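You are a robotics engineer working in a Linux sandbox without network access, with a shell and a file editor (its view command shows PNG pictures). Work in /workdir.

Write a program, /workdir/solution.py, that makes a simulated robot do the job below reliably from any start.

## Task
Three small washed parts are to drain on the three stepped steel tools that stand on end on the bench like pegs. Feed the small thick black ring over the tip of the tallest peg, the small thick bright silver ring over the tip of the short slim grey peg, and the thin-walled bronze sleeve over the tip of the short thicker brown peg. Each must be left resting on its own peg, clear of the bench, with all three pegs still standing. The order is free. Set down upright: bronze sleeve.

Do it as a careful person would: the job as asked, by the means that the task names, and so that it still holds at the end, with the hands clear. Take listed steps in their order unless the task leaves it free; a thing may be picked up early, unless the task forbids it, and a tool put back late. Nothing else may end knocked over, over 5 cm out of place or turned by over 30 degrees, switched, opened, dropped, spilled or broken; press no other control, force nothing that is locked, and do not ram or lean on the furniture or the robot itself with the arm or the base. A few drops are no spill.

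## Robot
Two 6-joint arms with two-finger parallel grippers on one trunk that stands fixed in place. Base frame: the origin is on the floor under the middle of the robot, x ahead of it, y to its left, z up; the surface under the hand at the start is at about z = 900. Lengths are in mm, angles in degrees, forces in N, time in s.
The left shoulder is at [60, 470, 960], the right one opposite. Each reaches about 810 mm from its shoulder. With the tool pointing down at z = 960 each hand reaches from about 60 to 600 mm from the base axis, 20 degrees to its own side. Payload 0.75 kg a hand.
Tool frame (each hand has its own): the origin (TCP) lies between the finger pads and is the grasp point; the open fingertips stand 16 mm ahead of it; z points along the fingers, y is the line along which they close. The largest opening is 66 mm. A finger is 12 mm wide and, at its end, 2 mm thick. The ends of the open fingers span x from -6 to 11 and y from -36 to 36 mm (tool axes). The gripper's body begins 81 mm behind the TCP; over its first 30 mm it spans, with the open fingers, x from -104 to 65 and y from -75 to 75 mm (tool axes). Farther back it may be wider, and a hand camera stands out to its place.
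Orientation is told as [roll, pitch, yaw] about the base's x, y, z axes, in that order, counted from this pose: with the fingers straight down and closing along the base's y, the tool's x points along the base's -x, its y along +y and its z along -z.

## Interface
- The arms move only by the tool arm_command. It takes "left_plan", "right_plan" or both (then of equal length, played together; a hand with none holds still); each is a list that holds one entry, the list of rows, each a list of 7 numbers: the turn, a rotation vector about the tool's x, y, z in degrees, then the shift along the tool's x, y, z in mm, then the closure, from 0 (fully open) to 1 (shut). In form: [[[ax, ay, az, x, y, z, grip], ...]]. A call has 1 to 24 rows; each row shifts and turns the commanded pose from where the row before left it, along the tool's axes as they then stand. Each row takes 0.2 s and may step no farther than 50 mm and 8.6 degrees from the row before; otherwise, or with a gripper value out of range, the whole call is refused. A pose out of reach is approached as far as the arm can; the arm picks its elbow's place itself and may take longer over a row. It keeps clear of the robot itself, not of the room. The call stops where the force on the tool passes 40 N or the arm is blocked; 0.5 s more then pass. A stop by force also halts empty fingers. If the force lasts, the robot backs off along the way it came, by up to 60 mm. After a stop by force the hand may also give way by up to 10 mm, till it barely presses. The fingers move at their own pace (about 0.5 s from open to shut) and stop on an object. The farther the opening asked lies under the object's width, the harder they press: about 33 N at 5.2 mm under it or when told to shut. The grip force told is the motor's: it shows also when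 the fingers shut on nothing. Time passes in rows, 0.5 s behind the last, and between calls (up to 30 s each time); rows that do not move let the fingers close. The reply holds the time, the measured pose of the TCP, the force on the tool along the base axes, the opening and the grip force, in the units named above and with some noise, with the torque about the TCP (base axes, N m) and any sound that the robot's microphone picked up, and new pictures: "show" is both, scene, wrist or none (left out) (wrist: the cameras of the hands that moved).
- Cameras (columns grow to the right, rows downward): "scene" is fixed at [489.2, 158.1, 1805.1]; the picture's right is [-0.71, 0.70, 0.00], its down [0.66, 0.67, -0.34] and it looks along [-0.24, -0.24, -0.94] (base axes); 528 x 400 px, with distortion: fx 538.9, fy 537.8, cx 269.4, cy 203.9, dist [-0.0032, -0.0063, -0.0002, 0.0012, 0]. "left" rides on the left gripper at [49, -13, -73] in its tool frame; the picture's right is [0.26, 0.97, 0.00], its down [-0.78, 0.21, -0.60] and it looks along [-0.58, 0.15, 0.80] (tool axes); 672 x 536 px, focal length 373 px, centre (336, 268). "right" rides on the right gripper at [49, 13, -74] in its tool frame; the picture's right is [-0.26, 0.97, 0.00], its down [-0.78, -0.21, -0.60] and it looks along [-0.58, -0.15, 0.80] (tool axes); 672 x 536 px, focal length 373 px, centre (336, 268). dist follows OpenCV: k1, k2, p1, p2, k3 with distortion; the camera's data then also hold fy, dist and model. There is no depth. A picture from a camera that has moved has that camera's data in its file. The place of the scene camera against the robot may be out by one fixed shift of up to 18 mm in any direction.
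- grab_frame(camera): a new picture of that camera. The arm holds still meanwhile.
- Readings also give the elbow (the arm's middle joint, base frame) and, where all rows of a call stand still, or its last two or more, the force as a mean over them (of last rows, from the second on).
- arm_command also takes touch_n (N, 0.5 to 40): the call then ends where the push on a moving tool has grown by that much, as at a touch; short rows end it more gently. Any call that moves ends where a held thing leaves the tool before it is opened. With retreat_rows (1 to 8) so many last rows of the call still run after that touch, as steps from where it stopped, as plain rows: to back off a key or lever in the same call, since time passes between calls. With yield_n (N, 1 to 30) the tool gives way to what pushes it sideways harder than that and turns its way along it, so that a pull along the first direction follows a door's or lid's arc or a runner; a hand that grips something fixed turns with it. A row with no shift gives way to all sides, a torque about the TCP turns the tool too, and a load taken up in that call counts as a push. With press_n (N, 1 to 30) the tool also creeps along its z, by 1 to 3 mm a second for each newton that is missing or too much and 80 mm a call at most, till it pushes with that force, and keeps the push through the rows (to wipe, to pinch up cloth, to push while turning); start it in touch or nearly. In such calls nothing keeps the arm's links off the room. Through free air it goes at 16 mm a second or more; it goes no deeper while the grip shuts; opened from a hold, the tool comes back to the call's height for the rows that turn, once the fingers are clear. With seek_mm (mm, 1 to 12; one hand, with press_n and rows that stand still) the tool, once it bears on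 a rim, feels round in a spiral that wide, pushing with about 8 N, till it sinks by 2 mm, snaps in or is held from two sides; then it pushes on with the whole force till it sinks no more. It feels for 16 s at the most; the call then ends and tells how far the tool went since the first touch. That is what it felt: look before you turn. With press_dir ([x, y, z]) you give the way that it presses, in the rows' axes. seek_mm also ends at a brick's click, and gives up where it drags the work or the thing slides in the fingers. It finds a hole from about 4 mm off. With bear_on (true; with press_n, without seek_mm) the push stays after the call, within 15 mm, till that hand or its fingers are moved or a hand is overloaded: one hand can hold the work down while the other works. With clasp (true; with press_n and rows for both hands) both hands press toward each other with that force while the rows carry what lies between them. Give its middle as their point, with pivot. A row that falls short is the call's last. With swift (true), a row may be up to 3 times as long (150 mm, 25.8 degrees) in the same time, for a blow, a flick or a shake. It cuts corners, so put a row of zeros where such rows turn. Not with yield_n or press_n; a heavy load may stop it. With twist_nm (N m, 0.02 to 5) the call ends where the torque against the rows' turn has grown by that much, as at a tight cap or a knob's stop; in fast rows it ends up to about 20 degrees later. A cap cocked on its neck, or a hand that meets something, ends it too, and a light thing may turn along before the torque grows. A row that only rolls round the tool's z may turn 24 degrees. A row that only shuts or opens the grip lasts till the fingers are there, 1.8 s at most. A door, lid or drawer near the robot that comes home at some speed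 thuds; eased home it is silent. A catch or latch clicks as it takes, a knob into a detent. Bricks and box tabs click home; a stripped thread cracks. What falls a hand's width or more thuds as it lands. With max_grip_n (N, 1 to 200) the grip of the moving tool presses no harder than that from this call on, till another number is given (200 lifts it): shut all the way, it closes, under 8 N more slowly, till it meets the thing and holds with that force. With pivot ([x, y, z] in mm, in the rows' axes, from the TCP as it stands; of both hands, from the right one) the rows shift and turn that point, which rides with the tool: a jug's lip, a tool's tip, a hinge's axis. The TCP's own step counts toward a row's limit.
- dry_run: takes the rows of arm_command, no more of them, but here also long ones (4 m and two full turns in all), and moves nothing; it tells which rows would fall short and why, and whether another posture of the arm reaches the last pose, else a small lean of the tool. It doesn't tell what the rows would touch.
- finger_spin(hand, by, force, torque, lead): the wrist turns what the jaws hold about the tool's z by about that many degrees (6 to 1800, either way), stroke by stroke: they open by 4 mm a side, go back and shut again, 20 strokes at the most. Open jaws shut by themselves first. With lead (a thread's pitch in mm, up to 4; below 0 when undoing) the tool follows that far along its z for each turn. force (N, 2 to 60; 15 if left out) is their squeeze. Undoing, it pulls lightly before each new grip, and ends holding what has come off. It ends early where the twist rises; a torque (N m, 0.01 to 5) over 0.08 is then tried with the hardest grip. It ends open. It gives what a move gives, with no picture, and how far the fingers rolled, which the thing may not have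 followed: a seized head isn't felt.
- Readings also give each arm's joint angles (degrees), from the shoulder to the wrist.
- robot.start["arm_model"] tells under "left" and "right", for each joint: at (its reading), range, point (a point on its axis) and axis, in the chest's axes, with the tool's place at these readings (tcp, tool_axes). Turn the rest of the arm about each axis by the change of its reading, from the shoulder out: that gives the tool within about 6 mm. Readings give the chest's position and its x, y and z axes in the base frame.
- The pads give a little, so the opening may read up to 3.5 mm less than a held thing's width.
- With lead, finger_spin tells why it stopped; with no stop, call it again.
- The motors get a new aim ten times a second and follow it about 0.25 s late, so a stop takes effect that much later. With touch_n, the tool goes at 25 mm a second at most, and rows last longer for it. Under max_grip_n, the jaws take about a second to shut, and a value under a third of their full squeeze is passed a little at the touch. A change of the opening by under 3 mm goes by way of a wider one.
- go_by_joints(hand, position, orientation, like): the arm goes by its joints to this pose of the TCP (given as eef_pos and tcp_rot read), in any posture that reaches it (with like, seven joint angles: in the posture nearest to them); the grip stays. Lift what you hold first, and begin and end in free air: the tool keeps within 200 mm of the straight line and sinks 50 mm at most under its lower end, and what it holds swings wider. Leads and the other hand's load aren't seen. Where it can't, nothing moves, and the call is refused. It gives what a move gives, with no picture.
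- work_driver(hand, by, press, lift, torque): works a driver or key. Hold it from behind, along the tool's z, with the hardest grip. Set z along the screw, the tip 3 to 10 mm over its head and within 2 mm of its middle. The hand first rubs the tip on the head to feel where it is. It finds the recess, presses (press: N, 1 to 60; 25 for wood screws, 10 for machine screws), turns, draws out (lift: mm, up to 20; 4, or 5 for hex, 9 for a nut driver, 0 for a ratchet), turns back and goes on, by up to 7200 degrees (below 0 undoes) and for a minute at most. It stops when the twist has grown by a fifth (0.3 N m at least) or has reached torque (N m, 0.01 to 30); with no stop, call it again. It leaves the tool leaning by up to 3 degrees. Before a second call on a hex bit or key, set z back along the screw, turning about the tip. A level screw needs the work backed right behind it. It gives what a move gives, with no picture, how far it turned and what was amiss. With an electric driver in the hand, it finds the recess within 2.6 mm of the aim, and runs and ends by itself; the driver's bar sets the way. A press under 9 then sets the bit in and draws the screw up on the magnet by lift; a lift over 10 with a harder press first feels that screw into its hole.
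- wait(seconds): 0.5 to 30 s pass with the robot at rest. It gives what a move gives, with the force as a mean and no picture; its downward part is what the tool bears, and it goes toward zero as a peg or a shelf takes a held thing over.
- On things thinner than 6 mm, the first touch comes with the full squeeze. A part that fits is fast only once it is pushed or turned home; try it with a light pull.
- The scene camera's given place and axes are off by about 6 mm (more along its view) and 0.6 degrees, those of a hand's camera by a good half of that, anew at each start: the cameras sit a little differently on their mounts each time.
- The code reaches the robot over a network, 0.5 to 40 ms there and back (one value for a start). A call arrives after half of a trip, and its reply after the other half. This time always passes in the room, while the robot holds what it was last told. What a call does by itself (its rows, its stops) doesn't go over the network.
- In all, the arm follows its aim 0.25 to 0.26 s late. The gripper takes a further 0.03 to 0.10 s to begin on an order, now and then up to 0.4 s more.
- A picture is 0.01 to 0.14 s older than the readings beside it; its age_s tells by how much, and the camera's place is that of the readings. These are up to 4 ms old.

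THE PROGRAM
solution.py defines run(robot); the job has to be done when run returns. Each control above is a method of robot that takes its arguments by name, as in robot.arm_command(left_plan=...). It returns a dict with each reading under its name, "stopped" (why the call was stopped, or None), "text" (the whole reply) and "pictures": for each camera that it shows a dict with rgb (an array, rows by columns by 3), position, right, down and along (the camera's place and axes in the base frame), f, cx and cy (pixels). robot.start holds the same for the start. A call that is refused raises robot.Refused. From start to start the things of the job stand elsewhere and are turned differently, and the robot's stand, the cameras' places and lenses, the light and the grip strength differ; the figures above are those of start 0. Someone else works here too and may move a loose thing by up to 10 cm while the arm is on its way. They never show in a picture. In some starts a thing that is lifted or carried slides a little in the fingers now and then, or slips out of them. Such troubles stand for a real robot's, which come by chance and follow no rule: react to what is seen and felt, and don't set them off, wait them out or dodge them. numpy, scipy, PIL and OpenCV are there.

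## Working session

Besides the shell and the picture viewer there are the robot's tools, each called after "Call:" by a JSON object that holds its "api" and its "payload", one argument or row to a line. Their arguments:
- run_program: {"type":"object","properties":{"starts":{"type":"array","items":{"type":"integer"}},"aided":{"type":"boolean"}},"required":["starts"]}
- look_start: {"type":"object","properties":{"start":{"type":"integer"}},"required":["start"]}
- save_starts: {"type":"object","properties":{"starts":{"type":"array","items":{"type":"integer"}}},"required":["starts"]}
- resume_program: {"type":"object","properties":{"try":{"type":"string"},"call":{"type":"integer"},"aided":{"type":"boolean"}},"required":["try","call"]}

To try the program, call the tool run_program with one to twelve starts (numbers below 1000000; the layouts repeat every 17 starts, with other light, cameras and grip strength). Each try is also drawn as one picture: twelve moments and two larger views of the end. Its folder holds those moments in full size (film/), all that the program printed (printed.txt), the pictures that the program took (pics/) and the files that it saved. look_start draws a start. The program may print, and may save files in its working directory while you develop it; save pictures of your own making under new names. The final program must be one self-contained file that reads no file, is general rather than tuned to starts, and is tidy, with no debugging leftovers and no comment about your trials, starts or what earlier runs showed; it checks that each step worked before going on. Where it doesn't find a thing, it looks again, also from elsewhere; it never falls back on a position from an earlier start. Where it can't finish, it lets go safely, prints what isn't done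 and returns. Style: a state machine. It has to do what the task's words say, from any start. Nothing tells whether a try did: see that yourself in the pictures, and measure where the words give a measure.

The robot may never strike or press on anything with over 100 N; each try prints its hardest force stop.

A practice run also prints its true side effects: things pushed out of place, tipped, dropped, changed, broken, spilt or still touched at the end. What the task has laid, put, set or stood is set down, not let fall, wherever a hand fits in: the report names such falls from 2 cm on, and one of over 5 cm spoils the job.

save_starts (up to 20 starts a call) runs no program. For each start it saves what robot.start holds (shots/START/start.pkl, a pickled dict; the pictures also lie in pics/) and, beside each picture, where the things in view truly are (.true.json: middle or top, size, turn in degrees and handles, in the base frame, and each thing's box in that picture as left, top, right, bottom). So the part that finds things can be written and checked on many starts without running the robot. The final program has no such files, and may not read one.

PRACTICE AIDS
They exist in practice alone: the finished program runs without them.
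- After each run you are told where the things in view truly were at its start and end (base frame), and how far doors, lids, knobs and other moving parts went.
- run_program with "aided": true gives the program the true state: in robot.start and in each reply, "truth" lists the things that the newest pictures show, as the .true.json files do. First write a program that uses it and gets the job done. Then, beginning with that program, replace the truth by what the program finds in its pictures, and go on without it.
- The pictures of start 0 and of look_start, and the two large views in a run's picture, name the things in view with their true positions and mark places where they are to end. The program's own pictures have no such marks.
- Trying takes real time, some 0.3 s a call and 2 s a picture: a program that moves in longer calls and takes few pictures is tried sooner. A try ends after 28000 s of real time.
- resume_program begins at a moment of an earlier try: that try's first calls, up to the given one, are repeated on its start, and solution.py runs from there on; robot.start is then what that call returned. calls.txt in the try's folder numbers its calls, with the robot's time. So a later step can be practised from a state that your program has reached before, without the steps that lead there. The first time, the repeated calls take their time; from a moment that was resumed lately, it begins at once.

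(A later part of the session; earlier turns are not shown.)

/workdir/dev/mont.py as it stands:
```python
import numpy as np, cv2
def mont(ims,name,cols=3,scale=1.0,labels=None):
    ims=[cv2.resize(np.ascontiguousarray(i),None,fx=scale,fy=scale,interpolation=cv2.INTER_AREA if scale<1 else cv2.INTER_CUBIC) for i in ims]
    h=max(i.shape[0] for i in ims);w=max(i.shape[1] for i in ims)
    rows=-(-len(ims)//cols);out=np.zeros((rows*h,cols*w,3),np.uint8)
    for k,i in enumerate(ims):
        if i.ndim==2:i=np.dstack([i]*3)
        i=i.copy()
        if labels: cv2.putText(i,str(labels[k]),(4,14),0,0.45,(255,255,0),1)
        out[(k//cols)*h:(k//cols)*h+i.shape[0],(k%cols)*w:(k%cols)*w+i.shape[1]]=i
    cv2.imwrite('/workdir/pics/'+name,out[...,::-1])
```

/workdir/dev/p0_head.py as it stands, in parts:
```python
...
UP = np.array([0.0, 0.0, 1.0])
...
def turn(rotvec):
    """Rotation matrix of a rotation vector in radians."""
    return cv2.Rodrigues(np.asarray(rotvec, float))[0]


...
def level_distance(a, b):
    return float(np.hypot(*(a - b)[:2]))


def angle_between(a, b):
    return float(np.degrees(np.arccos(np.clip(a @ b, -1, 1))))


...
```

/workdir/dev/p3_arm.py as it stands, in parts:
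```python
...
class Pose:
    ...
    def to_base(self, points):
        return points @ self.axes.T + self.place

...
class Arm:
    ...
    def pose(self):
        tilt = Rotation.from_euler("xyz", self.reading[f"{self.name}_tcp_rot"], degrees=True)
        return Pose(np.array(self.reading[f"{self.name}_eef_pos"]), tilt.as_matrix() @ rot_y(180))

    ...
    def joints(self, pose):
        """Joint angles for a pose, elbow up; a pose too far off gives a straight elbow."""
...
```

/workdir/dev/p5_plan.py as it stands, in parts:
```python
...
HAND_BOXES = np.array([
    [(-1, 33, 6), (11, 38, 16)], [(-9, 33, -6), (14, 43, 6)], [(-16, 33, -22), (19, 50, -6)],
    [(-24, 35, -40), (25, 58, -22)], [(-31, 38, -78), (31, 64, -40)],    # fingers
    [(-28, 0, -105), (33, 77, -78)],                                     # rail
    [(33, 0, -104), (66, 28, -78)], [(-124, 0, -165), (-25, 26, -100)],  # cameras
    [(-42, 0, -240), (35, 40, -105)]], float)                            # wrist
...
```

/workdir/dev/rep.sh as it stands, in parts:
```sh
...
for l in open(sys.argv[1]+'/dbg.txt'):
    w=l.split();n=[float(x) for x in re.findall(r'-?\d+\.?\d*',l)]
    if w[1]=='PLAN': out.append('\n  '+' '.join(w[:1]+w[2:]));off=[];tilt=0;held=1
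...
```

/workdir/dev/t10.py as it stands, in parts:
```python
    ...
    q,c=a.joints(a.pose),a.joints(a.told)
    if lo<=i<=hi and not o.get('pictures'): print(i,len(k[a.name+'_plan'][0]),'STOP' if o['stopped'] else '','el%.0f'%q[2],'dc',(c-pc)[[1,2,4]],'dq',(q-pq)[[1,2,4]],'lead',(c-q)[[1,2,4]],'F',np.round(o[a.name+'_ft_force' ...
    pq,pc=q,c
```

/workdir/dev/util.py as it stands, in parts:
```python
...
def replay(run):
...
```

```bash
cd /workdir/runs && awk '$1>=66 && $1<=103' 016_start39/dbg.txt | cut -c1-150; cd ../dev; cat t9.py; python3 t9.py 016_start39 81 85 89 92 95 98
```

```text
67 held 0.75 0.7 [17.4 -3.4 14.2] [-43.   -1.  -37.9]
67 STATE carry
68 STATE align
69    TRUE dark spacer gap 24.0 [6. 0.] tilt 0 0
69 held 0.64 0.7 [17.6 -3.3 14.2] [-43.3  -1.1 -37.5]
69 absorb tall peg False 0.78 0.23 [ 3.  -1.3  2.8  0.9  0.4] 2.0
69 offset 22.5 [ 4.8 -1. ] [1.2 0.7]
71    TRUE dark spacer gap 26.0 [2. 2.] tilt 1 0
71 held 0.65 0.7 [17.7 -3.6 13.9] [-43.3  -1.1 -37.5]
71 absorb tall peg False 0.76 0.23 [-0.3 -0.5  0.2  0.1 -0.2] 0.4
71 offset 24.0 [0.7 0.9] [0.5 0.7]
71 STATE feed
71 offset 24.0 [0.7 0.9] [0.5 0.7]
72 offset 24.4 [-0.8 -0.5] [-0.2 -0.1]
73 offset 21.5 [-1.  -0.6] [-0.3 -0.2]
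74 offset 17.1 [0.  0.4] [0.  0.2]
75 offset 13.7 [0.1 0.9] [-0.   0.1]
76    TRUE dark spacer gap 14.0 [2. 2.] tilt 2 0
76 held 0.64 0.7 [17.7 -3.6 14. ] [-43.4  -1.1 -37.4]
76 absorb tall peg False 0.73 0.18 [ 1.1 -0.1 -1.3  1.1 -0.1] 3.0
76 offset 14.2 [0.7 0.6] [0.  0.5]
77 offset 11.2 [0.4 1. ] [-0.1  0.3]
78 offset 9.2 [-0.3  0.1] [-0.4  0. ]
79 offset 6.5 [-0.3 -0.1] [-0.5 -0.1]
80 offset 3.3 [0.3 0.6] [-0.4 -0.1]
81    TRUE dark spacer gap 3.0 [2. 2.] tilt 2 0
81 held 0.67 0.7 [17.6 -3.6 14.1] [-43.4  -1.1 -37.4]
81 MISS tall peg 0.11 146 0.47
81 offset 3.1 [0.3 0.6] [-0.5 -0.1]
81 STATE back_off
81 offset 3.1 [0.3 0.6] [-0.5 -0.1]
82 STATE align
83    TRUE dark spacer gap 26.0 [3. 2.] tilt 2 0
83 held 0.69 0.7 [17.7 -3.8 14.4] [-43.3  -1.1 -37.5]
83 absorb tall peg False 0.75 0.22 [-0.3 -0.2  0.8 -0.  -0. ] 0.4
83 offset 24.7 [1.2 1.1] [0.1 0.5]
83 STATE feed
83 offset 24.7 [1.2 1.1] [0.1 0.5]
84 offset 26.1 [0.1 0.2] [-0.2  0.1]
85 offset 23.9 [-0.5 -0.1] [-0.4 -0.1]
86 offset 19.7 [-0.4  0. ] [-0.4 -0.1]
87 offset 17.9 [-0.3 -0. ] [-0.5 -0.2]
88 offset 14.0 [-0.1 -0. ] [-0.5 -0.2]
89    TRUE dark spacer gap 15.0 [3. 0.] tilt 2 0
89 held 0.69 0.69 [17.8 -3.3 13.8] [-43.3  -1.1 -37.5]
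89 absorb tall peg False 0.62 0.19 [ 2.1  1.7 -1.   0.7 -0.2] 4.9
89 offset 14.4 [2.2 0.3] [-0.3 -0.5]
90 offset 11.4 [1.2 0.5] [-0.8 -0.6]
91 offset 9.4 [1.1 0.2] [-1.  -0.7]
92 offset 1.2 [-0.9 -0.9] [-1.1 -0.7]
93    TRUE dark spacer gap 1.0 [0. 0.] tilt 3 0
93 held 0.65 0.7 [17.8 -3.7 13.9] [-43.4  -1.1 -37.5]
93 absorb tall peg False 0.5 0.1 [ 0.6 -1.1 -0.2  0.8 -0.4] 2.5
93 offset 0.6 [-1.3 -0.9] [-1.5 -0.5]
94 offset -3.4 [-0.2  0.1] [-1.2 -0.1]
95 offset -10.2 [-0.6 -0.1] [-0.8  0.3]
96    TRUE dark spacer gap -10.0 [0. 0.] tilt 3 0
96 held 0.6 0.69 [17.5 -3.5 14. ] [-43.4  -1.  -37.4]
96 absorb tall peg False 0.71 0.16 [ 0.4  0.3  0.1  0.1 -0.3] 0.6
96 offset -10.7 [-0.5 -0.2] [-0.9  0.4]
97 offset -17.6 [-0.7 -0.6] [-0.6  0.7]
98    TRUE dark spacer gap -17.0 [0. 0.] tilt 2 0
98 held 0.63 0.31 [  7.4 -14.6  38.8] [-35.4  -0.9 -45. ]
98 MISS tall peg 0.41 129 0.41
98 offset -28.7 [-24.3  -9.8] [-8.  -7.3]
99 offset -39.6 [-9.4 -2.8] [-2.3 -4.5]
100    TRUE dark spacer gap -29.0 [6. 3.] tilt 3 6
100 held 0.88 0.09 [  2.3 -22.8  61.3] [-35.5   1.1 -45. ]
100 absorb tall peg False 0.58 0.6 [-12.5  -5.4  -0.5  -2.4  -1.2] 90.0
100 MISS tall peg 0.63 138 0.58
100 offset -52.4 [-27.8 -11.6] [-3.6 -3.2]
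100 offset -52.4 [-27.8 -11.6] [-3.6 -3.2]
100 STATE back_off
100 offset -52.4 [-27.8 -11.6] [-3.6 -3.2]
101 STATE align
102 held 0.39 0.76 [ -4.7 -12.3  42.5] [-36.3   1.5 -44.3]
102 MISS tall peg 0.13 206 0.18
102 STATE set_down
from util import *
s=sys.argv[1];idx=[int(a) for a in sys.argv[2:]]
st,L=pickle.load(open(f'/workdir/runs/{s}/log.pkl','rb'))
ims=[list(L[i-1][1]['pictures'].values())[0]['rgb'] for i in idx]
mont([(255*(np.asarray(i)/255.)**.7).astype('uint8') for i in ims],'v.png',3,0.7,[str(i) for i in idx])Traceback (most recent call last):
  File "/workdir/dev/t9.py", line 4, in <module>
    ims=[list(L[i-1][1]['pictures'].values())[0]['rgb'] for i in idx]
         ~~~~~~~~~~~~~~~~~~~~~~~~~~~~~~~~~~~~^^^
IndexError: list index out of range
```

```bash
cd /workdir/dev; python3 t9.py 016_start39 69 81 93 96 98 100; cat util.py
```

```text
import sys,pickle,time,json,glob
from mont import mont
import os
def DBG(*a):
    if os.environ.get("V"): print(*a)
for _f in sorted(glob.glob('/workdir/dev/p[0-9]_*.py')): exec(compile(open(_f).read(),_f,'exec'))
NAME={'dark spacer':'black ring','stepped mandrel':'tall peg','steel spacer':'silver ring','puller collet':'grey peg','bronze bush':'bronze sleeve','bush driver':'brown peg'}
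def rpy(a): return Rotation.from_euler('xyz',a,degrees=True).as_matrix()@np.diag([-1.,1,-1])
def hview(o,h):
    v=View(o['pictures'][h]);R=rpy(o[h+'_tcp_rot']);p=np.array(o[h+'_eef_pos'])
    for s in (1,-1): v.cover(((FINGER+[0,o[h+'_width']/2,0])*[1,s,1])@R.T+p,12)
    return v
def truth(o):
    return {NAME[t['name']]:Body(SHAPES[NAME[t['name']]],np.array([*t['centre'][:2],t['foot_top_z'][0]])) for t in o if t['name'] in NAME}
def draw(v,bodies,crop=None,z=1,blockers=(),mask=True):
    im=(255*(v.rgb/255.)**.6).astype('uint8')
    if mask: im[v.free==0]=im[v.free==0]*np.array([.8,.8,1])
    im=cv2.resize(im,None,fx=z,fy=z,interpolation=cv2.INTER_CUBIC);allp=[]
    for k,b in enumerate(bodies):
        P=v.project(v.edges_of(b,max(5*v.pixel_size(b.top)/z,1),[(o,0) for o in bodies if o is not b and blockers])[0]);P=(P+.5)*z-.5;allp.append(P)
        for x,y in P:
            if 0<=x<im.shape[1]-1 and 0<=y<im.shape[0]-1: im[int(y+.5),int(x+.5)]=[(0,255,0),(255,0,0),(0,255,255),(255,255,0),(255,0,255),(255,255,255)][k%6]
    if crop:
        P=np.vstack(allp);c=np.clip((P.min(0)+P.max(0))/2-crop/2,0,np.array(im.shape[1::-1])-crop).astype(int)
        im=im[c[1]:c[1]+crop,c[0]:c[0]+crop]
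    return im
np.set_printoptions(suppress=True,linewidth=200,precision=2)
class FakeRobot:
    def __init__(s,st): s.start=st
def replay(run):
    st,L=pickle.load(open(f'/workdir/runs/{run}/log.pkl','rb'))
    A={h:Arm(FakeRobot(st),h) for h in ('left','right')}
    for i,(k,o) in enumerate(L):
        if 'hand' in k:
            a=A[k['hand']];a.told=Pose(np.array(k['position']),rpy(k['orientation']));a.reading=o;continue
        h='left' if 'left_plan' in k else 'right';a=A[h]
        for r in k[h+'_plan'][0]: a.told=Pose(a.told.place+a.told.axes@np.array(r[3:6]),a.told.axes@turn(np.radians(r[:3])))
        a.reading=o
        if o['stopped']: a.told=a.pose
        yield i+1,a,k,o
```

View /workdir/pics/v.png

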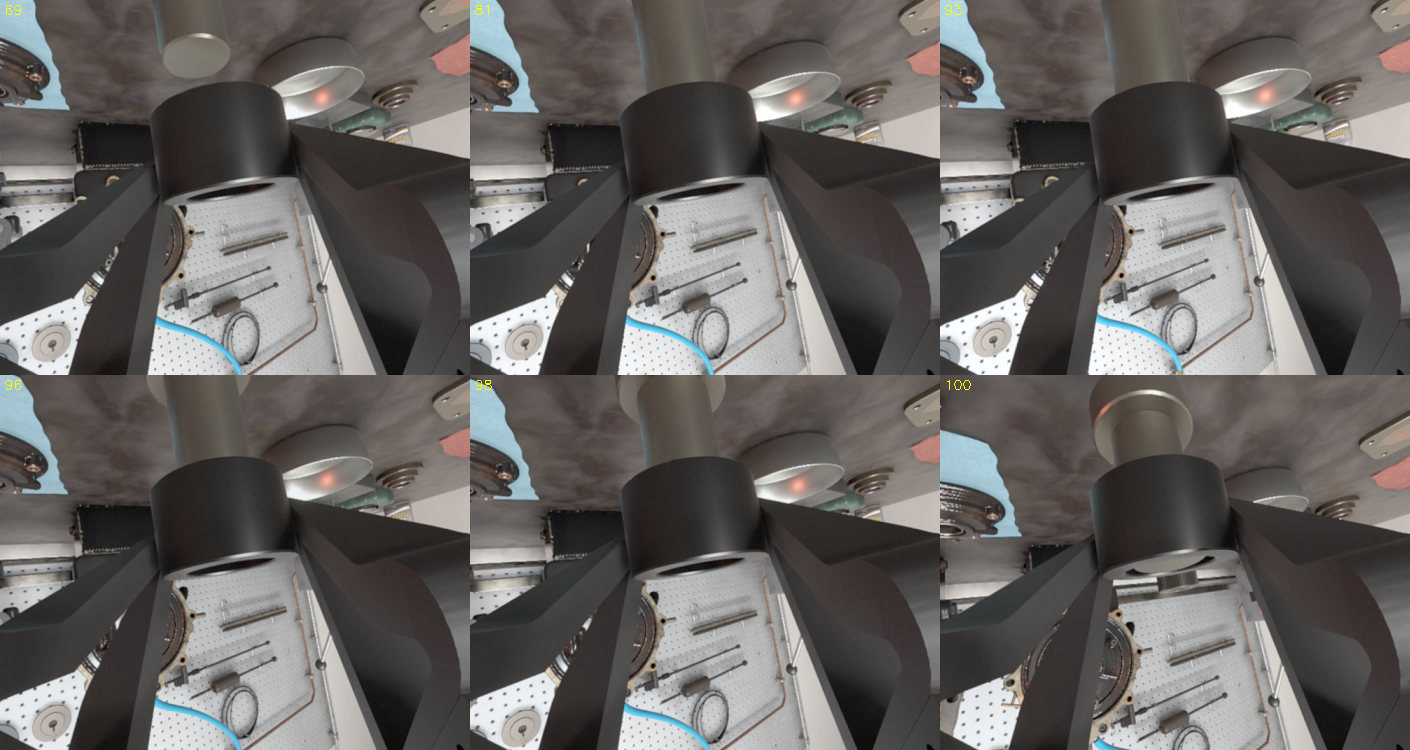

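```bash
cd /workdir/dev; cat t17.py; python3 t17.py '016'; python3 - <<'P'
from util import *
for i,a,k,o in replay('016_start36'):
    if 26<=i<=34:
        print(i,round(o['time'],1),a.pose.place,a.opening,len(k[a.name+'_plan'][0]),[ (t['centre'],t.get('tilt')) for t in o.get('truth',[]) if t['name']=='steel spacer'], [l for l in o['text'].split('\n') if 'hear' in l or 'sound' in l])
        if i==29:
            p=prev
            for r in k[a.name+'_plan'][0]:
                p=Pose(p.place+p.axes@np.array(r[3:6]),p.axes@turn(np.radians(r[:3])));print('   ',p.place)
        prev=a.told
P
```

```text
from util import *
P=('bronze bush','dark spacer','steel spacer')
for d in sorted(glob.glob(f'/workdir/runs/{sys.argv[1]}_*')):
    run=os.path.basename(d)
    if not os.path.exists(d+'/log.pkl'): continue
    ev=None;T={};prev={}
    for i,a,k,o in replay(run):
        rows=k[a.name+'_plan'][0]
        if a.name in prev and rows[0][6]>0 and prev[a.name][1]<55 and prev[a.name][1]-a.opening>5:
            n=min(P,key=lambda n:np.linalg.norm(T.get(n,np.zeros(3))-prev[a.name][0].place));ev=(i,n,a.pose,prev[a.name][0],(o['stopped'] or '')[11:17],len(rows))
        prev[a.name]=(a.pose,a.opening)
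        if o.get('pictures'):
          for t in o.get('truth') or []:
            T[t['name']]=np.array(t['centre'],float)
            if ev and t['name']==ev[1]:
                j,n,p,p0,row,nr=ev;ev=None;f=unit(p.axes[:2,2]);F=np.array([f,[-f[1],f[0]]])
                print(run,j,n[:5],row,nr,'lean %.0f z %.0f'%(angle_between(p.axes[:,2],-UP),p.place[2]),'came',(F@(p.place-p0.place)[:2]).round(),'landed',(F@(T[n]-p.place)[:2]).round(),'tilt',t['tilt'],'fwd',f)
016_start35 145 dark   5 lean 48 z 954 came [-1. -1.] landed [ 7. -1.] tilt 0 fwd [-0.26 -0.97]
016_start36 29 steel row 11 13 lean 29 z 1055 came [ 7. 43.] landed [-72.   6.] tilt 180 fwd [0.73 0.69]
26 49.7 [ 452.2 -241.2  924.9] 45.2 4 [([451.0, -246.0, 914.0], 0)] []
27 51.3 [ 472.8 -240.5  961.9] 45.2 5 [([472.0, -246.0, 951.0], 1)] []
28 52.0 [ 473.5 -240.7  962.8] 45.2 1 [([472.0, -246.0, 952.0], 1)] []
29 55.2 [ 449.6 -204.8 1055.4] 28.9 13 [([393.0, -250.0, 914.0], 180)] []
    [ 476.68 -240.31  982.32]
    [ 476.64 -240.33  984.  ]
    [ 476.64 -240.33  984.  ]
    [ 476.03 -240.6  1006.32]
    [ 475.43 -240.87 1028.65]
    [ 474.83 -241.15 1050.97]
    [ 474.23 -241.42 1073.3 ]
    [ 458.86 -220.53 1073.24]
    [ 443.51 -199.65 1073.22]
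    [ 428.18 -178.76 1073.24]
    [ 430.52 -176.95 1060.17]
    [ 415.05 -155.86 1060.17]
    [ 415.06 -155.85 1050.17]
30 56.8 [ 450.  -204.7 1055.8] 65.9 4 [([393.0, -250.0, 914.0], 180)] []
32 60.5 [ 370.6 -299.7 1148.1] 65.9 12 [([393.0, -250.0, 914.0], 180)] []
33 61.3 [ 370.6 -299.8 1147.8] 65.9 1 [([393.0, -250.0, 914.0], 180)] []
34 66.6 [ 213.4 -395.3 1151.4] 65.9 13 [([393.0, -250.0, 914.0], 180)] []
```

```bash
cd /workdir/dev; python3 t17.py '0[01]*' 2>&1 | tail -70
```

```text
Traceback (most recent call last):
  File "/workdir/dev/t17.py", line 7, in <module>
    for i,a,k,o in replay(run):
                   ~~~~~~^^^^^
  File "/workdir/dev/util.py", line 31, in replay
    st,L=pickle.load(open(f'/workdir/runs/{run}/log.pkl','rb'))
    ^^^^
ValueError: too many values to unpack (expected 2)
```

```bash
cd /workdir/dev; for r in 006 007 008 009 010 011 012 013 014 015; do python3 t17.py $r 2>&1 | grep start | cut -c1-110; done
```

```text
009_start10 125 steel row 24 24 lean 28 z 1070 came [ 74. -45.] landed [-44. 111.] tilt 0 fwd [0.78 0.63]
009_start11 115 steel row 1  1 lean 43 z 948 came [0. 0.] landed [-2. -5.] tilt 0 fwd [0.76 0.65]
009_start11 139 steel row 9  19 lean 42 z 961 came [ -35. -138.] landed [ 29. 100.] tilt 0 fwd [0.44 0.9 ]
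009_start6 122 steel row 1  1 lean 23 z 951 came [ 1. -0.] landed [-6. -2.] tilt 0 fwd [0.53 0.85]
010_start6 22 bronz row 1  1 lean 28 z 970 came [ 0. -0.] landed [ 0. -1.] tilt 0 fwd [0.62 0.79]
010_start6 120 dark  row 10 17 lean 45 z 1113 came [7. 6.] landed [29. 22.] tilt 90 fwd [ 0.19 -0.98]
011_start16 198 bronz  5 lean 28 z 971 came [-4. -1.] landed [-3. 11.] tilt 180 fwd [0.62 0.78]
011_start6 23 bronz row 11 24 lean 26 z 981 came [13. -5.] landed [18. -7.] tilt 90 fwd [0.6 0.8]
011_start6 78 steel  6 lean 28 z 970 came [-1. -0.] landed [-4.  1.] tilt 0 fwd [0.53 0.85]
011_start6 225 dark  row 14 14 lean 22 z 981 came [  5. -10.] landed [4. 0.] tilt 0 fwd [0.03 1.  ]
012_start15 34 dark   6 lean 26 z 960 came [12. 16.] landed [ -7. -11.] tilt 0 fwd [ 0.6 -0.8]
012_start15 143 dark  row 21 24 lean 23 z 1214 came [-148.   72.] landed [17. 81.] tilt 90 fwd [-0.07 -1.  ]
012_start15 265 steel  5 lean 36 z 967 came [-3. -1.] landed [ 4. -1.] tilt 0 fwd [ 0.44 -0.9 ]
012_start16 134 bronz row 13 16 lean 29 z 1075 came [-44. -67.] landed [-69.  84.] tilt 90 fwd [0.76 0.65]
012_start16 154 bronz  1 lean 19 z 958 came [0. 0.] landed [21. -9.] tilt 90 fwd [0.74 0.68]
012_start16 176 bronz  24 lean 41 z 976 came [68. -3.] landed [51. 39.] tilt 90 fwd [ 1.   -0.07]
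012_start16 258 dark  row 17 19 lean 4 z 997 came [  -1. -102.] landed [-34.  33.] tilt 0 fwd [-0.39 -0.92]
012_start20 289 dark   5 lean 27 z 965 came [-2.  1.] landed [  2. -13.] tilt 0 fwd [ 0.69 -0.72]
012_start20 312 dark  row 10 16 lean 27 z 1095 came [ 2. -2.] landed [-38.  72.] tilt 180 fwd [ 0.66 -0.75]
012_start20 334 dark  row 1  1 lean 26 z 962 came [ 0. -0.] landed [-3. -5.] tilt 180 fwd [ 0.78 -0.63]
012_start20 416 steel row 5  13 lean 11 z 1211 came [22. 42.] landed [-42.  65.] tilt 90 fwd [0.69 0.73]
015_start15 117 dark   7 lean 25 z 959 came [12. 19.] landed [-3. -9.] tilt 0 fwd [ 0.6 -0.8]
015_start15 180 dark   5 lean 26 z 959 came [-3. -0.] landed [-2. -3.] tilt 0 fwd [ 0.78 -0.63]
015_start23 101 dark  row 1  1 lean 48 z 958 came [0. 0.] landed [ 11. -10.] tilt 0 fwd [-0.18 -0.98]
015_start23 164 dark  row 14 23 lean 48 z 1064 came [ 67. 114.] landed [12.  5.] tilt 0 fwd [ 0.7  -0.71]
```

```bash
cd /workdir/runs; f(){ echo "== $1"; awk -v a=$2 -v b=$3 '$1>=a && $1<=b' 016_start$1/dbg.txt | cut -c1-110 | uniq; }; f 34 48 52; f 35 108 110; f 35 172 176; f 41 86 90; f 41 152 156; f 41 164 172; f 40 120 128
```

```text
== 34
48    TRUE bronze bush gap 14.0 [1. 0.] tilt 1 0
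48 held 0.74 0.64 [12.7 -2.4 31.1] [-23.2  -0.2 -52.4]
48 absorb brown peg False 0.59 0.54 [ 0.9 -0.3  0.1  0.5 -0.2] 1.5
48 offset 13.0 [0.8 0.5] [0.3 0.8]
49 offset 10.2 [ 0.5 -0.5] [0.  0.6]
50 offset 6.3 [ 0.1 -0.8] [0.  0.6]
51 offset 2.4 [ 1.1 -0.1] [0.2 0.7]
52    TRUE bronze bush gap 3.0 [2. 0.] tilt 1 0
52 held 0.72 0.66 [13.2 -2.5 31.1] [-23.3  -0.2 -52.3]
52 absorb brown peg False 0.6 0.54 [ 0.4 -0.5 -0.5  0.1 -0.2] 1.1
52 offset 2.0 [ 1.6 -0. ] [0.3 0.8]
52 STATE back_off
52 offset 2.0 [ 1.6 -0. ] [0.3 0.8]
== 35
108    TRUE dark spacer gap 13.0 [-4. -1.] tilt 7 0
108 held 0.62 0.73 [19.2  1.  18.9] [-46.6  -0.3 -33.3]
108 absorb tall peg False 0.63 0.22 [ 0.3 -0.4 -1.  -0.1 -0. ] 0.4
108 offset 14.4 [-5.9  1. ] [-3.7  3.1]
110    TRUE dark spacer gap 18.0 [-1. -1.] tilt 2 0
110 held 0.57 0.71 [19.1  1.1 18.5] [-46.2   0.3 -34. ]
110 absorb tall peg False 0.7 0.23 [-0.6  0.3  0.5 -0.   0.1] 0.5
110 STATE set_down
== 35
172 offset 12.0 [ 1.3 -0.5] [-0.6  0.3]
173 offset 8.5 [-1.  -1.4] [-1.2  0.3]
174 offset 6.7 [-1.2 -1. ] [-1.4  0.5]
175 offset 3.8 [1.3 0.9] [-1.   1.1]
176    TRUE dark spacer gap 4.0 [1. 1.] tilt 2 0
176 held 0.72 0.68 [21.9  1.3 16.1] [-46.8   0.2 -33. ]
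176 absorb tall peg False 0.7 0.1 [ 0.2 -0.   0.  -0.   0.1] 0.1
176 offset 4.1 [1.  1.1] [-1.1  1.2]
176 STATE back_off
176 offset 4.1 [1.  1.1] [-1.1  1.2]
== 41
86 offset 15.4 [0.5 0.5] [ 0.5 -0.6]
87    TRUE dark spacer gap 13.0 [-1.  1.] tilt 1 0
87 held 0.81 0.67 [13.3  1.2 19.2] [-27.2  -0.  -50.4]
87 absorb tall peg False 0.75 0.26 [-0.1  0.1  2.  -0.   0.1] 2.5
87 offset 14.3 [0.1 0.5] [ 0.6 -0.8]
88 offset 12.2 [0.2 1.5] [ 0.4 -0.6]
89 offset 5.4 [0.6 1.3] [ 0.6 -0.7]
90    TRUE dark spacer gap 3.0 [0. 1.] tilt 1 0
90 held 0.85 0.67 [13.3  0.9 19.2] [-27.2  -0.1 -50.4]
90 absorb tall peg False 0.72 0.34 [-0.5  0.   1.7 -0.  -0.1] 2.0
90 offset 4.2 [0.6 1.4] [ 0.6 -0.7]
90 STATE back_off
90 offset 4.2 [0.6 1.4] [ 0.6 -0.7]
== 41
152 offset 11.0 [ 0.8 -1. ] [0.3 0.3]
153 offset 6.0 [1.  0.3] [0.2 0.8]
154 offset 6.3 [0.7 0. ] [-0.   0.6]
155 offset 4.1 [0.7 0.4] [-0.   0.6]
156    TRUE steel spacer gap 5.0 [1. 0.] tilt 0 0
156 held 0.73 0.67 [19.6  6.3 15.5] [-44.5  -0.4 -36.1]
156 absorb grey peg False 0.66 0.25 [ 0.  -0.7  0.4 -0.2 -0.3] 0.9
156 offset 3.1 [ 1.4 -0. ] [1.4 2.2]
156 STATE back_off
156 offset 3.1 [ 1.4 -0. ] [1.4 2.2]
== 41
164 offset 14.8 [-0.1  0.2] [0.5 0.6]
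165    TRUE steel spacer gap 15.0 [1. 0.] tilt 2 0
165 held 0.69 0.68 [20.2  6.1 15.9] [-44.6  -0.6 -36. ]
165 absorb grey peg False 0.73 0.24 [ 0.2 -0.2 -0.2 -0.1 -0.2] 0.3
165 offset 14.4 [ 0.1 -0.1] [0.2 0.8]
166 offset 9.9 [0.6 0.1] [0.2 0.8]
167 offset -0.0 [ 0.5 -0. ] [0.2 0.9]
168    TRUE steel spacer gap 0.0 [2. 0.] tilt 2 0
168 held 0.75 0.67 [20.1  6.  15.8] [-44.6  -0.6 -35.9]
168 absorb grey peg False 0.66 0.27 [ 0.2 -0.6 -0.2 -0.3 -0.4] 0.9
168 offset -0.3 [ 1.3 -0.7] [0.3 1.1]
169 offset -2.3 [-0.8 -1.1] [-0.3  1.2]
170 offset -2.0 [-0.6 -2. ] [-0.4  0.8]
171 offset -3.1 [-2.2 -1.6] [-0.8  0.8]
172 offset -18.9 [0.1 1.2] [0.6 2.2]
== 40
120 offset -8.3 [-0.1 -0.3] [1.4 1.2]
121    TRUE steel spacer gap -7.0 [ 1. -1.] tilt 3 0
121 held 0.68 0.7 [21.3  2.3 17.7] [-39.7  -0.3 -41.3]
121 absorb grey peg False 0.76 0.31 [ 0.3  0.1 -0.8 -0.3  0.3] 0.9
121 offset -8.1 [-0.1 -0.2] [1.3 1.1]
122 offset -12.2 [-0.2 -0.4] [1.2 1. ]
123 offset -16.2 [ 0.1 -0.2] [1.2 1. ]
124    TRUE steel spacer gap -15.0 [ 2. -1.] tilt 3 0
124 held 0.68 0.7 [21.2  2.5 18. ] [-39.7  -0.4 -41.3]
124 absorb grey peg False 0.71 0.3 [ 0.5  0.1 -0.5 -0.   0.1] 0.5
124 offset -16.4 [-0.1 -0.2] [1.3 1. ]
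125 offset -20.1 [-0.4  0.1] [1.3 1. ]
126 offset -23.8 [-0.1  0.2] [1.3 0.9]
127 offset -28.1 [-0.   0.4] [1.2 1. ]
128    TRUE steel spacer gap -27.0 [2. 0.] tilt 4 1
128 held 0.78 0.17 [18.7  3.2 23. ] [-39.4   0.4 -41.6]
128 absorb grey peg False 0.76 0.27 [ 0.1  0.1 -0.2  0.   0.1] 0.1
128 offset -30.4 [-5.1  0.2] [0.8 1.8]
128 STATE release
```

```bash
cd /workdir/dev; cat > t19.py <<'P'
# per-feed lateral error against posture
from util import *
import re
rows=[]
for pat in sys.argv[1:]:
  for d in sorted(glob.glob(f'/workdir/runs/{pat}_*')):
    run=os.path.basename(d)
    if not os.path.exists(d+'/log.pkl'): continue
    Q={i:(a.joints(a.pose),angle_between(a.pose.axes[:,2],-UP),level_distance(a.pose.place,a.shoulder)) for i,a,k,o in replay(run)}
    st=None;cur=[]
    for l in open(d+'/dbg.txt'):
        w=l.split()
        if w[1]=='PLAN': name=w[2]
        if w[1]=='STATE':
            if st=='feed' and len(cur)>4:
                c=np.array(list({r[0]:r for r in cur}.values()));m=(c[:,1]<12)&(c[:,1]>-16)
                if m.sum()>1:
                    q,lean,r=Q[int(c[m][0,0])]
                    e=np.hypot(c[m,2],c[m,3])
                    rows.append((run,name,int(c[0,0]),lean,r,*q[1:5],np.sqrt((e**2).mean()),e.max(),(-np.diff(c[c[:,1]>-20,1])).max()))
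            st=w[2];cur=[]
        if w[1]=='offset' and st=='feed': cur.append([float(x) for x in re.findall(r'-?\d+\.?\d*',l)][:4])
R=np.array([r[3:] for r in rows])
print(len(R))
for j,n in enumerate('lean reach shoulder elbow roll wrist'.split()):
    x=np.abs(R[:,j]) if n=='roll' else R[:,j]
    o=np.argsort(x);print(n,' | '.join('%.0f: %.2f %.1f %.1f'%(x[p].mean(),*R[p,-3:].mean(0)) for p in np.array_split(o,7)))
for r in sorted(rows,key=lambda r:-r[-2])[:10]: print(r[:3],np.round(r[3:],1))
P
python3 t19.py 009 010 011 012 015 016
```

```text
109
lean 23: 0.61 1.0 6.2 | 27: 0.69 1.1 5.9 | 28: 0.69 1.2 5.7 | 30: 0.74 1.2 5.7 | 34: 0.75 1.2 6.8 | 41: 0.87 1.3 7.5 | 49: 0.93 1.3 7.8
reach 371: 0.66 1.1 5.1 | 448: 0.74 1.1 5.4 | 509: 0.73 1.2 5.7 | 538: 0.72 1.1 6.2 | 586: 0.66 1.0 8.0 | 620: 0.87 1.3 6.5 | 652: 0.91 1.3 8.8
shoulder -13: 0.72 1.2 5.1 | -0: 0.72 1.1 5.4 | 10: 0.69 1.1 5.7 | 17: 0.70 1.1 6.3 | 23: 0.83 1.2 7.2 | 31: 0.99 1.5 8.7 | 38: 0.62 1.0 7.1
elbow 46: 0.80 1.1 8.1 | 55: 0.78 1.2 7.4 | 65: 0.77 1.2 7.0 | 74: 0.75 1.1 6.6 | 84: 0.72 1.2 5.6 | 97: 0.74 1.1 5.6 | 113: 0.69 1.2 4.9
roll 0: 0.68 1.0 6.7 | 1: 0.77 1.1 6.3 | 2: 0.76 1.2 6.7 | 3: 0.82 1.3 6.7 | 4: 0.71 1.2 6.3 | 4: 0.83 1.3 6.2 | 22: 0.68 1.1 6.6
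wrist 42: 0.87 1.3 6.7 | 52: 0.74 1.2 6.0 | 55: 0.68 1.1 6.2 | 58: 0.87 1.3 6.5 | 61: 0.84 1.2 6.8 | 68: 0.63 1.1 6.5 | 74: 0.62 1.0 6.7
('016_start41', 'silver', 160) [ 49.9 652.3  29.8  66.6   2.   33.6   1.7   2.7  15.8]
('009_start6', 'black', 63) [ 44.5 644.7  32.1  47.    2.6  56.5   2.2   2.2   9.6]
('010_start26', 'black', 82) [ 41.6 620.8  27.6  53.8   5.5  57.3   1.    2.    9.1]
('009_start9', 'black', 82) [ 40.6 623.3  29.1  51.1   3.8  59.4   1.2   1.8   8.8]
('010_start15', 'bronze', 39) [ 29.7 502.8   9.   87.5  -3.   53.9   0.9   1.8   5.9]
('016_start35', 'black', 168) [ 56.3 625.9  20.3  73.2   1.8  30.2   1.6   1.7   4.4]
('009_start10', 'black', 83) [ 38.2 606.   26.5  52.6  -1.1  62.6   1.2   1.7   9.6]
('016_start36', 'black', 56) [ 33.3 553.6  17.3  65.8  -2.3  63.8   0.9   1.7   6.4]
('011_start12', 'black', 383) [ 39.7 611.4  26.3  55.9  -0.3  58.1   1.3   1.7   5.7]
('016_start42', 'bronze', 39) [ 27.9 381.2 -12.7 112.1  -6.   53.2   0.8   1.7   5.6]
```

```bash
cd /workdir/runs; awk '$1>=165 && $1<=196' 016_start39/dbg.txt | cut -c1-120 | uniq; cd ../dev; python3 - <<'P'
from util import *
for i,a,k,o in replay('016_start39'):
    if 176<=i<=195:
        print(i,a.pose.place,round(angle_between(a.pose.axes[:,2],-UP)),a.opening,[ (t['centre'],t.get('tilt'),t['foot_top_z']) for t in o.get('truth',[]) if t['name']=='stepped mandrel'])
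P
```

```text
165 seated silver ring 0.67 296 0.82 [0.5 1.9 2.1] 5.0
165 absorb brown peg False 0.66 0.7 [-0.   3.1 -0.4 -0.2 -0.3] 0.3
165 absorb bronze sleeve False 0.79 1.0 [ 1.   0.3 -0.7  0.2 -0.1] 0.1
165 STATE search
165 STATE choose
165 PLAN tall peg right -4.9 28 False
165 STATE approach
168 absorb tall peg False 0.61 0.69 [-2.3  2.2 -2.3 -0.1 -0. ] 0.7
170 absorb tall peg False 0.7 0.66 [-0.7  1.5  1.  -0.1 -0. ] 0.8
172 absorb tall peg False 0.7 0.68 [-0.1  0.5 -0.3 -0.1 -0. ] 0.1
172 STATE grasp
173 lack [  1.1  -0.4 -11.1]
174 lack [-0.  -2.6 -9. ]
175 lack [-1.4 -3.3 -6.7]
176 lack [-1.  -1.4 -2.6]
177 lack [-0.5  0.1  0.1]
178 grip 37.7 21.2 [-0.8  0.   0.3]
178 STATE lift
180 held 0.82 0.56 [92.1 -0.6 56.5] [-48.9  -0.  -29.9]
180 STATE carry
180 STATE set_down
183 held 0.5 0.43 [ 98.2  -4.2 -40.3] [-52.3   0.4  23.3]
184 held 0.5 0.44 [ 98.3  -4.3 -40.2] [-52.3   0.4  23.3]
184 STATE lower
184 down 32.7 [1.2 1.4]
185 down 24.6 [1.8 1.7]
186 down 14.9 [1.8 2.1]
187 down 3.4 [2.2 2.3]
188 down 1.8 [1.6 2. ]
189 down -6.8 [2.  2.2]
190 down -14.5 [2.  2.6]
190 STATE release
194 MISS tall peg 0.68 152 0.34
194 STATE survey
196 MISS tall peg 1.0 288 0.19
196 adopt tall peg 0.74 [405.7 -76.4 914. ] [0.9 0.5 0.1] True
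196 absorb tall peg True 0.59 1.0 [ 0.   0.  -0.6 -0.2 -0.1] 0.0
176 [ 314.7 -122.1  925.5] 28 66.0 [([342.0, -112.0, 917.0], 84, [887.0, 948.0])]
177 [ 314.2 -123.6  922.8] 28 66.0 [([342.0, -112.0, 917.0], 84, [887.0, 948.0])]
178 [ 314.5 -123.5  922.6] 28 37.7 [([342.0, -112.0, 917.0], 85, [887.0, 947.0])]
179 [ 311.2 -130.4  951.1] 26 37.7 [([339.0, -119.0, 945.0], 84, [914.0, 976.0])]
180 [ 311.2 -130.3  951.4] 26 37.7 [([339.0, -119.0, 945.0], 84, [914.0, 976.0])]
181 [ 397.6 -103.2  968.6] 50 37.7 [([413.0, -116.0, 952.0], 53, [887.0, 1017.0])]
182 [ 411.7  -77.5 1045.8] 57 37.1 [([400.0, -81.0, 1027.0], 56, [966.0, 1089.0])]
183 [ 411.7  -77.4 1045.5] 57 37.1 [([400.0, -81.0, 1027.0], 56, [966.0, 1088.0])]
184 [ 411.2  -77.4 1044.2] 57 37.1 [([400.0, -82.0, 1026.0], 56, [965.0, 1087.0])]
185 [ 411.6  -75.8 1036.1] 56 37.1 [([400.0, -80.0, 1018.0], 56, [957.0, 1079.0])]
186 [ 413.5  -76.3 1026.4] 56 37.1 [([402.0, -81.0, 1008.0], 56, [948.0, 1069.0])]
187 [ 413.6  -74.7 1014.8] 55 37.1 [([402.0, -79.0, 997.0], 57, [937.0, 1057.0])]
188 [ 414.2  -75.8 1013.3] 56 37.1 [([403.0, -80.0, 995.0], 56, [935.0, 1056.0])]
189 [ 413.5  -74.5 1004.7] 56 37.1 [([402.0, -79.0, 987.0], 57, [927.0, 1047.0])]
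190 [414.7 -74.1 996.9] 56 37.1 [([403.0, -78.0, 979.0], 57, [919.0, 1039.0])]
191 [413.9 -75.2 995. ] 55 66.0 [([403.0, -78.0, 917.0], 84, [890.0, 945.0])]
192 [ 413.3  -74.7 1001.3] 55 66.0 [([403.0, -78.0, 917.0], 84, [890.0, 945.0])]
193 [ 375.9  -93.2 1054.6] 56 66.0 [([403.0, -78.0, 917.0], 84, [890.0, 945.0])]
194 [ 375.6  -93.5 1054.4] 56 66.0 [([403.0, -78.0, 917.0], 84, [890.0, 945.0])]
195 [ 336.9 -159.6 1146.3] 11 66.0 [([403.0, -78.0, 917.0], 84, [890.0, 945.0])]
```

```bash
cd /workdir/dev; cat > t20.py <<'P'
# lowest corner of the hand's body over the bench
from util import *
C=np.array([[x,s*y,z] for b in HAND_BOXES[4:] for x in b[:,0] for y in b[1:,1] for z in b[:,2] for s in(1,-1)])
for pat in sys.argv[1:]:
  for d in sorted(glob.glob(f'/workdir/runs/{pat}_*')):
    run=os.path.basename(d)
    if not os.path.exists(d+'/log.pkl'): continue
    r=[(a.pose.to_base(C)[:,2].min(),i,np.degrees(np.arcsin(-a.pose.axes[2,0])),a.pose.place[2],o[a.name+'_ft_force'][2]) for i,a,k,o in replay(run)]
    print(run,np.round(min(r)),'most neg lean',np.round(min(r,key=lambda x:x[2])))
P
python3 t20.py 011 012 016; grep -h PLAN ../runs/01[12]_*/dbg.txt | grep False
```

```text
011_start12 [871. 283.  79. 920.   0.] most neg lean [960.  96. -44. 974.   4.]
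011_start15 [918. 187.  50. 921.  -5.] most neg lean [927. 205. -39. 928.  -1.]
011_start16 [891. 322.  62. 915.   5.] most neg lean [984.  32. -37. 979. -10.]
011_start6 [903. 167.  65. 929.  -1.] most neg lean [991. 106. -39. 990.  -7.]
012_start15 [914. 188.  54. 922.   6.] most neg lean [972. 159. -36. 964.   6.]
012_start16 [900. 209.  64. 926.   5.] most neg lean [1004.  164.  -21.  982.    7.]
012_start19 [934. 188.  32. 920.  26.] most neg lean [1183.  338.   -0. 1145.    9.]
012_start20 [935. 274.  41. 927.   5.] most neg lean [1017.  477.  -43. 1028.    5.]
016_start34 [935.  89.  33. 921.  -0.] most neg lean [1191.   22.    1. 1152.   10.]
016_start35 [905. 129.  57. 918.   1.] most neg lean [1187.  147.   -1. 1148.   12.]
016_start36 [939.  50.  32. 924.   6.] most neg lean [1191.   34.   -1. 1151.   12.]
016_start37 [934.  24.  30. 918.   2.] most neg lean [1183.  154.    8. 1148.   13.]
016_start38 [932. 114.  40. 924.   7.] most neg lean [1190.   27.   -0. 1150.   11.]
016_start39 [929.  65.  48. 926.   1.] most neg lean [942. 178. -28. 923.   9.]
016_start40 [928.  58.  49. 926.   6.] most neg lean [1263.    4.    9. 1228.    9.]
016_start41 [929. 139.  50. 930.   6.] most neg lean [1188.   24.   -0. 1148.    9.]
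016_start42 [942. 114.  35. 931.   9.] most neg lean [1189.  149.   -0. 1149.   11.]
49 PLAN bronze sleeve right -3.1 10 False
52 PLAN bronze sleeve right -2.1 10 False
137 PLAN silver ring right -3.5 35 False
221 PLAN black ring left -3.8 40 False
254 PLAN silver ring right 1.4 10 False
35 PLAN bronze sleeve right -3.6 40 False
160 PLAN silver ring left -3.9 35 False
215 PLAN black ring left -2.9 35 False
39 PLAN black ring left -3.7 40 False
102 PLAN bronze sleeve right -3.7 28 False
270 PLAN silver ring left -3.9 28 False
289 PLAN silver ring left -2.9 28 False
28 PLAN bronze sleeve right -3.9 35 False
113 PLAN silver ring right -2.6 28 False
136 PLAN silver ring right -1.6 28 False
153 PLAN black ring left -2.9 35 False
139 PLAN bronze sleeve right -2.6 20 False
160 PLAN bronze sleeve right -1.6 20 False
181 PLAN bronze sleeve right -0.7 20 False
423 PLAN silver ring right -0.6 40 False
463 PLAN silver ring right 3.3 40 False
475 PLAN silver ring right 0.6 40 False
```

```bash
cd /workdir/dev; python3 - <<'P'
from util import *
for run,c in(('011_start12',283),('011_start16',322),('012_start16',209)):
  for i,a,k,o in replay(run):
    if c-4<=i<=c+1:
        print(run,i,a.pose.place,a.pose.to_base(np.array([66,0,-78.])),a.pose.to_base(np.array([49,0,-73.])),a.opening,o[a.name+'_ft_force'],o[a.name+'_wrist_torque'],a.joints(a.pose).round())
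P
cat t14.py
```

```text
011_start12 279 [ 290.5 -173.5  921.3] [ 200.5  -175.1   872.96] [ 208.92 -174.98  888.55] 41.8 [-1.5, 2.0, 3.8] [-0.03, -0.08, -0.17] [ 83.  18. 133. -91.  76. 151.]
011_start12 280 [ 290.8 -173.1  920.9] [ 200.89 -174.87  872.4 ] [ 209.28 -174.76  888.  ] 41.8 [-2.9, -5.2, 8.6] [0.13, 0.4, 0.07] [ 83.  18. 133. -91.  76. 151.]
011_start12 281 [ 291.  -173.1  920.8] [ 201.34 -174.83  871.83] [ 209.66 -174.73  887.47] 41.8 [-2.4, -6.1, 10.2] [0.08, 0.43, 0.15] [ 83.  19. 133. -92.  76. 151.]
011_start12 282 [ 291.3 -172.8  920.5] [ 201.81 -174.13  871.2 ] [ 210.07 -174.11  886.88] 41.8 [-2.6, -6.8, 12.6] [0.15, 0.41, 0.14] [ 83.  19. 133. -92.  76. 152.]
011_start12 283 [ 291.2 -172.9  920.5] [ 201.72 -173.87  871.17] [ 209.98 -173.95  886.85] 65.7 [0.6, 0.6, 0.1] [-0.06, -0.07, 0.08] [ 83.  19. 133. -92.  76. 152.]
011_start12 284 [ 291.1 -172.4  927.7] [ 201.38 -175.02  878.88] [ 209.71 -174.72  894.52] 65.7 [-0.8, 6.0, -9.4] [-0.02, -0.38, -0.09] [ 83.  17. 133. -91.  76. 149.]
011_start16 318 [270.4  22.  918.2] [194.49  86.85 896.46] [204.27  79.23 909.12] 41.8 [1.0, -3.0, 5.8] [0.14, 0.45, -0.24] [ -76.   15.  123.  116.   33. -140.]
011_start16 319 [270.6  21.8 918.2] [194.59  86.41 896.1 ] [204.37  78.85 908.8 ] 41.8 [1.7, 0.2, 7.5] [0.14, 0.46, -0.22] [ -76.   15.  123.  116.   33. -141.]
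011_start16 320 [270.7  21.4 918.2] [194.83  85.99 895.55] [204.56  78.48 908.32] 41.8 [1.1, -1.4, 8.4] [0.22, 0.51, -0.25] [ -76.   15.  123.  117.   33. -142.]
011_start16 321 [271.   21.1 918.1] [195.04  85.45 895.09] [204.76  78.   907.9 ] 41.8 [0.2, 0.9, 9.7] [0.17, 0.54, -0.24] [ -76.   16.  123.  117.   33. -142.]
011_start16 322 [271.2  22.4 915. ] [194.97  86.75 892.9 ] [204.77  79.22 905.6 ] 66.0 [0.1, -0.7, 4.7] [-0.1, -0.35, 0.15] [ -76.   16.  123.  117.   33. -142.]
011_start16 323 [270.9  24.8 921.9] [194.44  89.14 900.56] [204.28  81.51 913.18] 66.0 [-0.8, -2.0, -10.9] [-0.1, -0.38, 0.2] [ -76.   14.  123.  114.   32. -138.]
012_start16 205 [ 352.5 -148.5  931.3] [ 253.71 -158.58  907.25] [ 265.77 -157.74  920.2 ] 36.1 [-0.9, -1.2, 5.1] [-0.04, -0.1, -0.21] [ 69.  11. 126. -91.  52. 134.]
012_start16 206 [ 352.9 -148.   931.1] [ 254.25 -158.16  906.49] [ 266.25 -157.37  919.51] 36.1 [-1.7, 0.2, 8.2] [0.05, 0.07, -0.05] [ 69.  11. 126. -92.  52. 134.]
012_start16 207 [ 353.  -147.9  931.1] [ 254.44 -158.09  906.15] [ 266.4  -157.29  919.21] 36.1 [-0.2, -1.6, 9.7] [0.12, 0.24, 0.16] [ 69.  12. 126. -92.  52. 135.]
012_start16 208 [ 353.2 -147.6  931.1] [ 254.75 -157.96  905.81] [ 266.65 -157.14  918.91] 36.1 [-2.0, -2.4, 10.5] [0.08, 0.23, 0.16] [ 69.  12. 127. -92.  52. 135.]
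012_start16 209 [ 353.  -148.1  925.8] [ 254.37 -158.64  901.27] [ 266.37 -157.69  914.28] 66.0 [-0.9, 0.6, 5.3] [-0.08, -0.26, -0.16] [ 69.  12. 127. -92.  52. 135.]
012_start16 210 [ 352.  -151.   930.2] [ 253.22 -161.84  906.42] [ 265.29 -160.71  919.35] 66.0 [0.8, 4.4, -9.3] [-0.02, -0.3, -0.13] [ 69.  11. 127. -91.  52. 133.]
from util import *
import types,multiprocessing as mp
def one(s):
    st=pickle.load(open(f'../shots/{s}/start.pkl','rb'));rng=np.random.default_rng(s);res=[]
    T=truth(json.load(open(f'../shots/{s}/pics/000_scene.true.json'))['things'])
    for part in PEG_OF:
      for k in range(int(sys.argv[1])):
        J=Job(types.SimpleNamespace(start=st));J.use=lambda a:None;J.surveyed=True
        for n,b in T.items():J.atlas.note(n,b);J.atlas.known.add(n);J.homes[n]=b.foot
        for o in PEG_OF:
            if o!=part and rng.random()<.5: J.atlas.known.discard(o);J.on_peg.add(o)
        while True:
            u=rng.random()*.7;p=T[part].foot*(1-u)+u*T[PEG_OF[part]].foot+rng.normal(0,35,3)
            if all(level_distance(p,b.middle)>55 for b in J.bodies(part)): break
        b=settled(Body(SHAPES[part],p,heading(rng.random()*360) if sys.argv[2]=='L' else UP));b=b.shifted((p-b.middle)*[1,1,0])
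        J.atlas.note(part,b);story=[];t=time.time()
        while J.choose()==J.approach:
            pl=J.plan;story.append((pl.name[:3],pl.arm.name[0],pl.to_peg))
            if pl.to_peg: J.atlas.known.discard(pl.name);J.on_peg.add(pl.name)
            else:
                held=closing_in(pl.body,pl.axes)[-1].take(pl.body)
                J.atlas.note(pl.name,Body(SHAPES[pl.name],J.best_standing(pl.arm,pl.name,held,pl.body)[2]))
        ok=len(J.on_peg)==3
        a=min(J.arms,key=lambda a:level_distance(a.shoulder,p))
        res.append((ok,s,part,p[:2].round(),round(level_distance(a.shoulder,p)),round((np.degrees(np.arctan2(b.axis[1],b.axis[0]))-a.azimuth(p)+90)%180-90),round(min(level_distance(p,T[q].foot) for q in PEG_OF.values())),len(story),round(time.time()-t,1)))
    return res
R=sum(mp.Pool().map(one,range(17)),[])
print(sum(r[0] for r in R),len(R),max(r[-1] for r in R))
for r in sorted([r for r in R if not r[0]],key=lambda r:r[4])[:int(sys.argv[3])]: print(r[1:])
```

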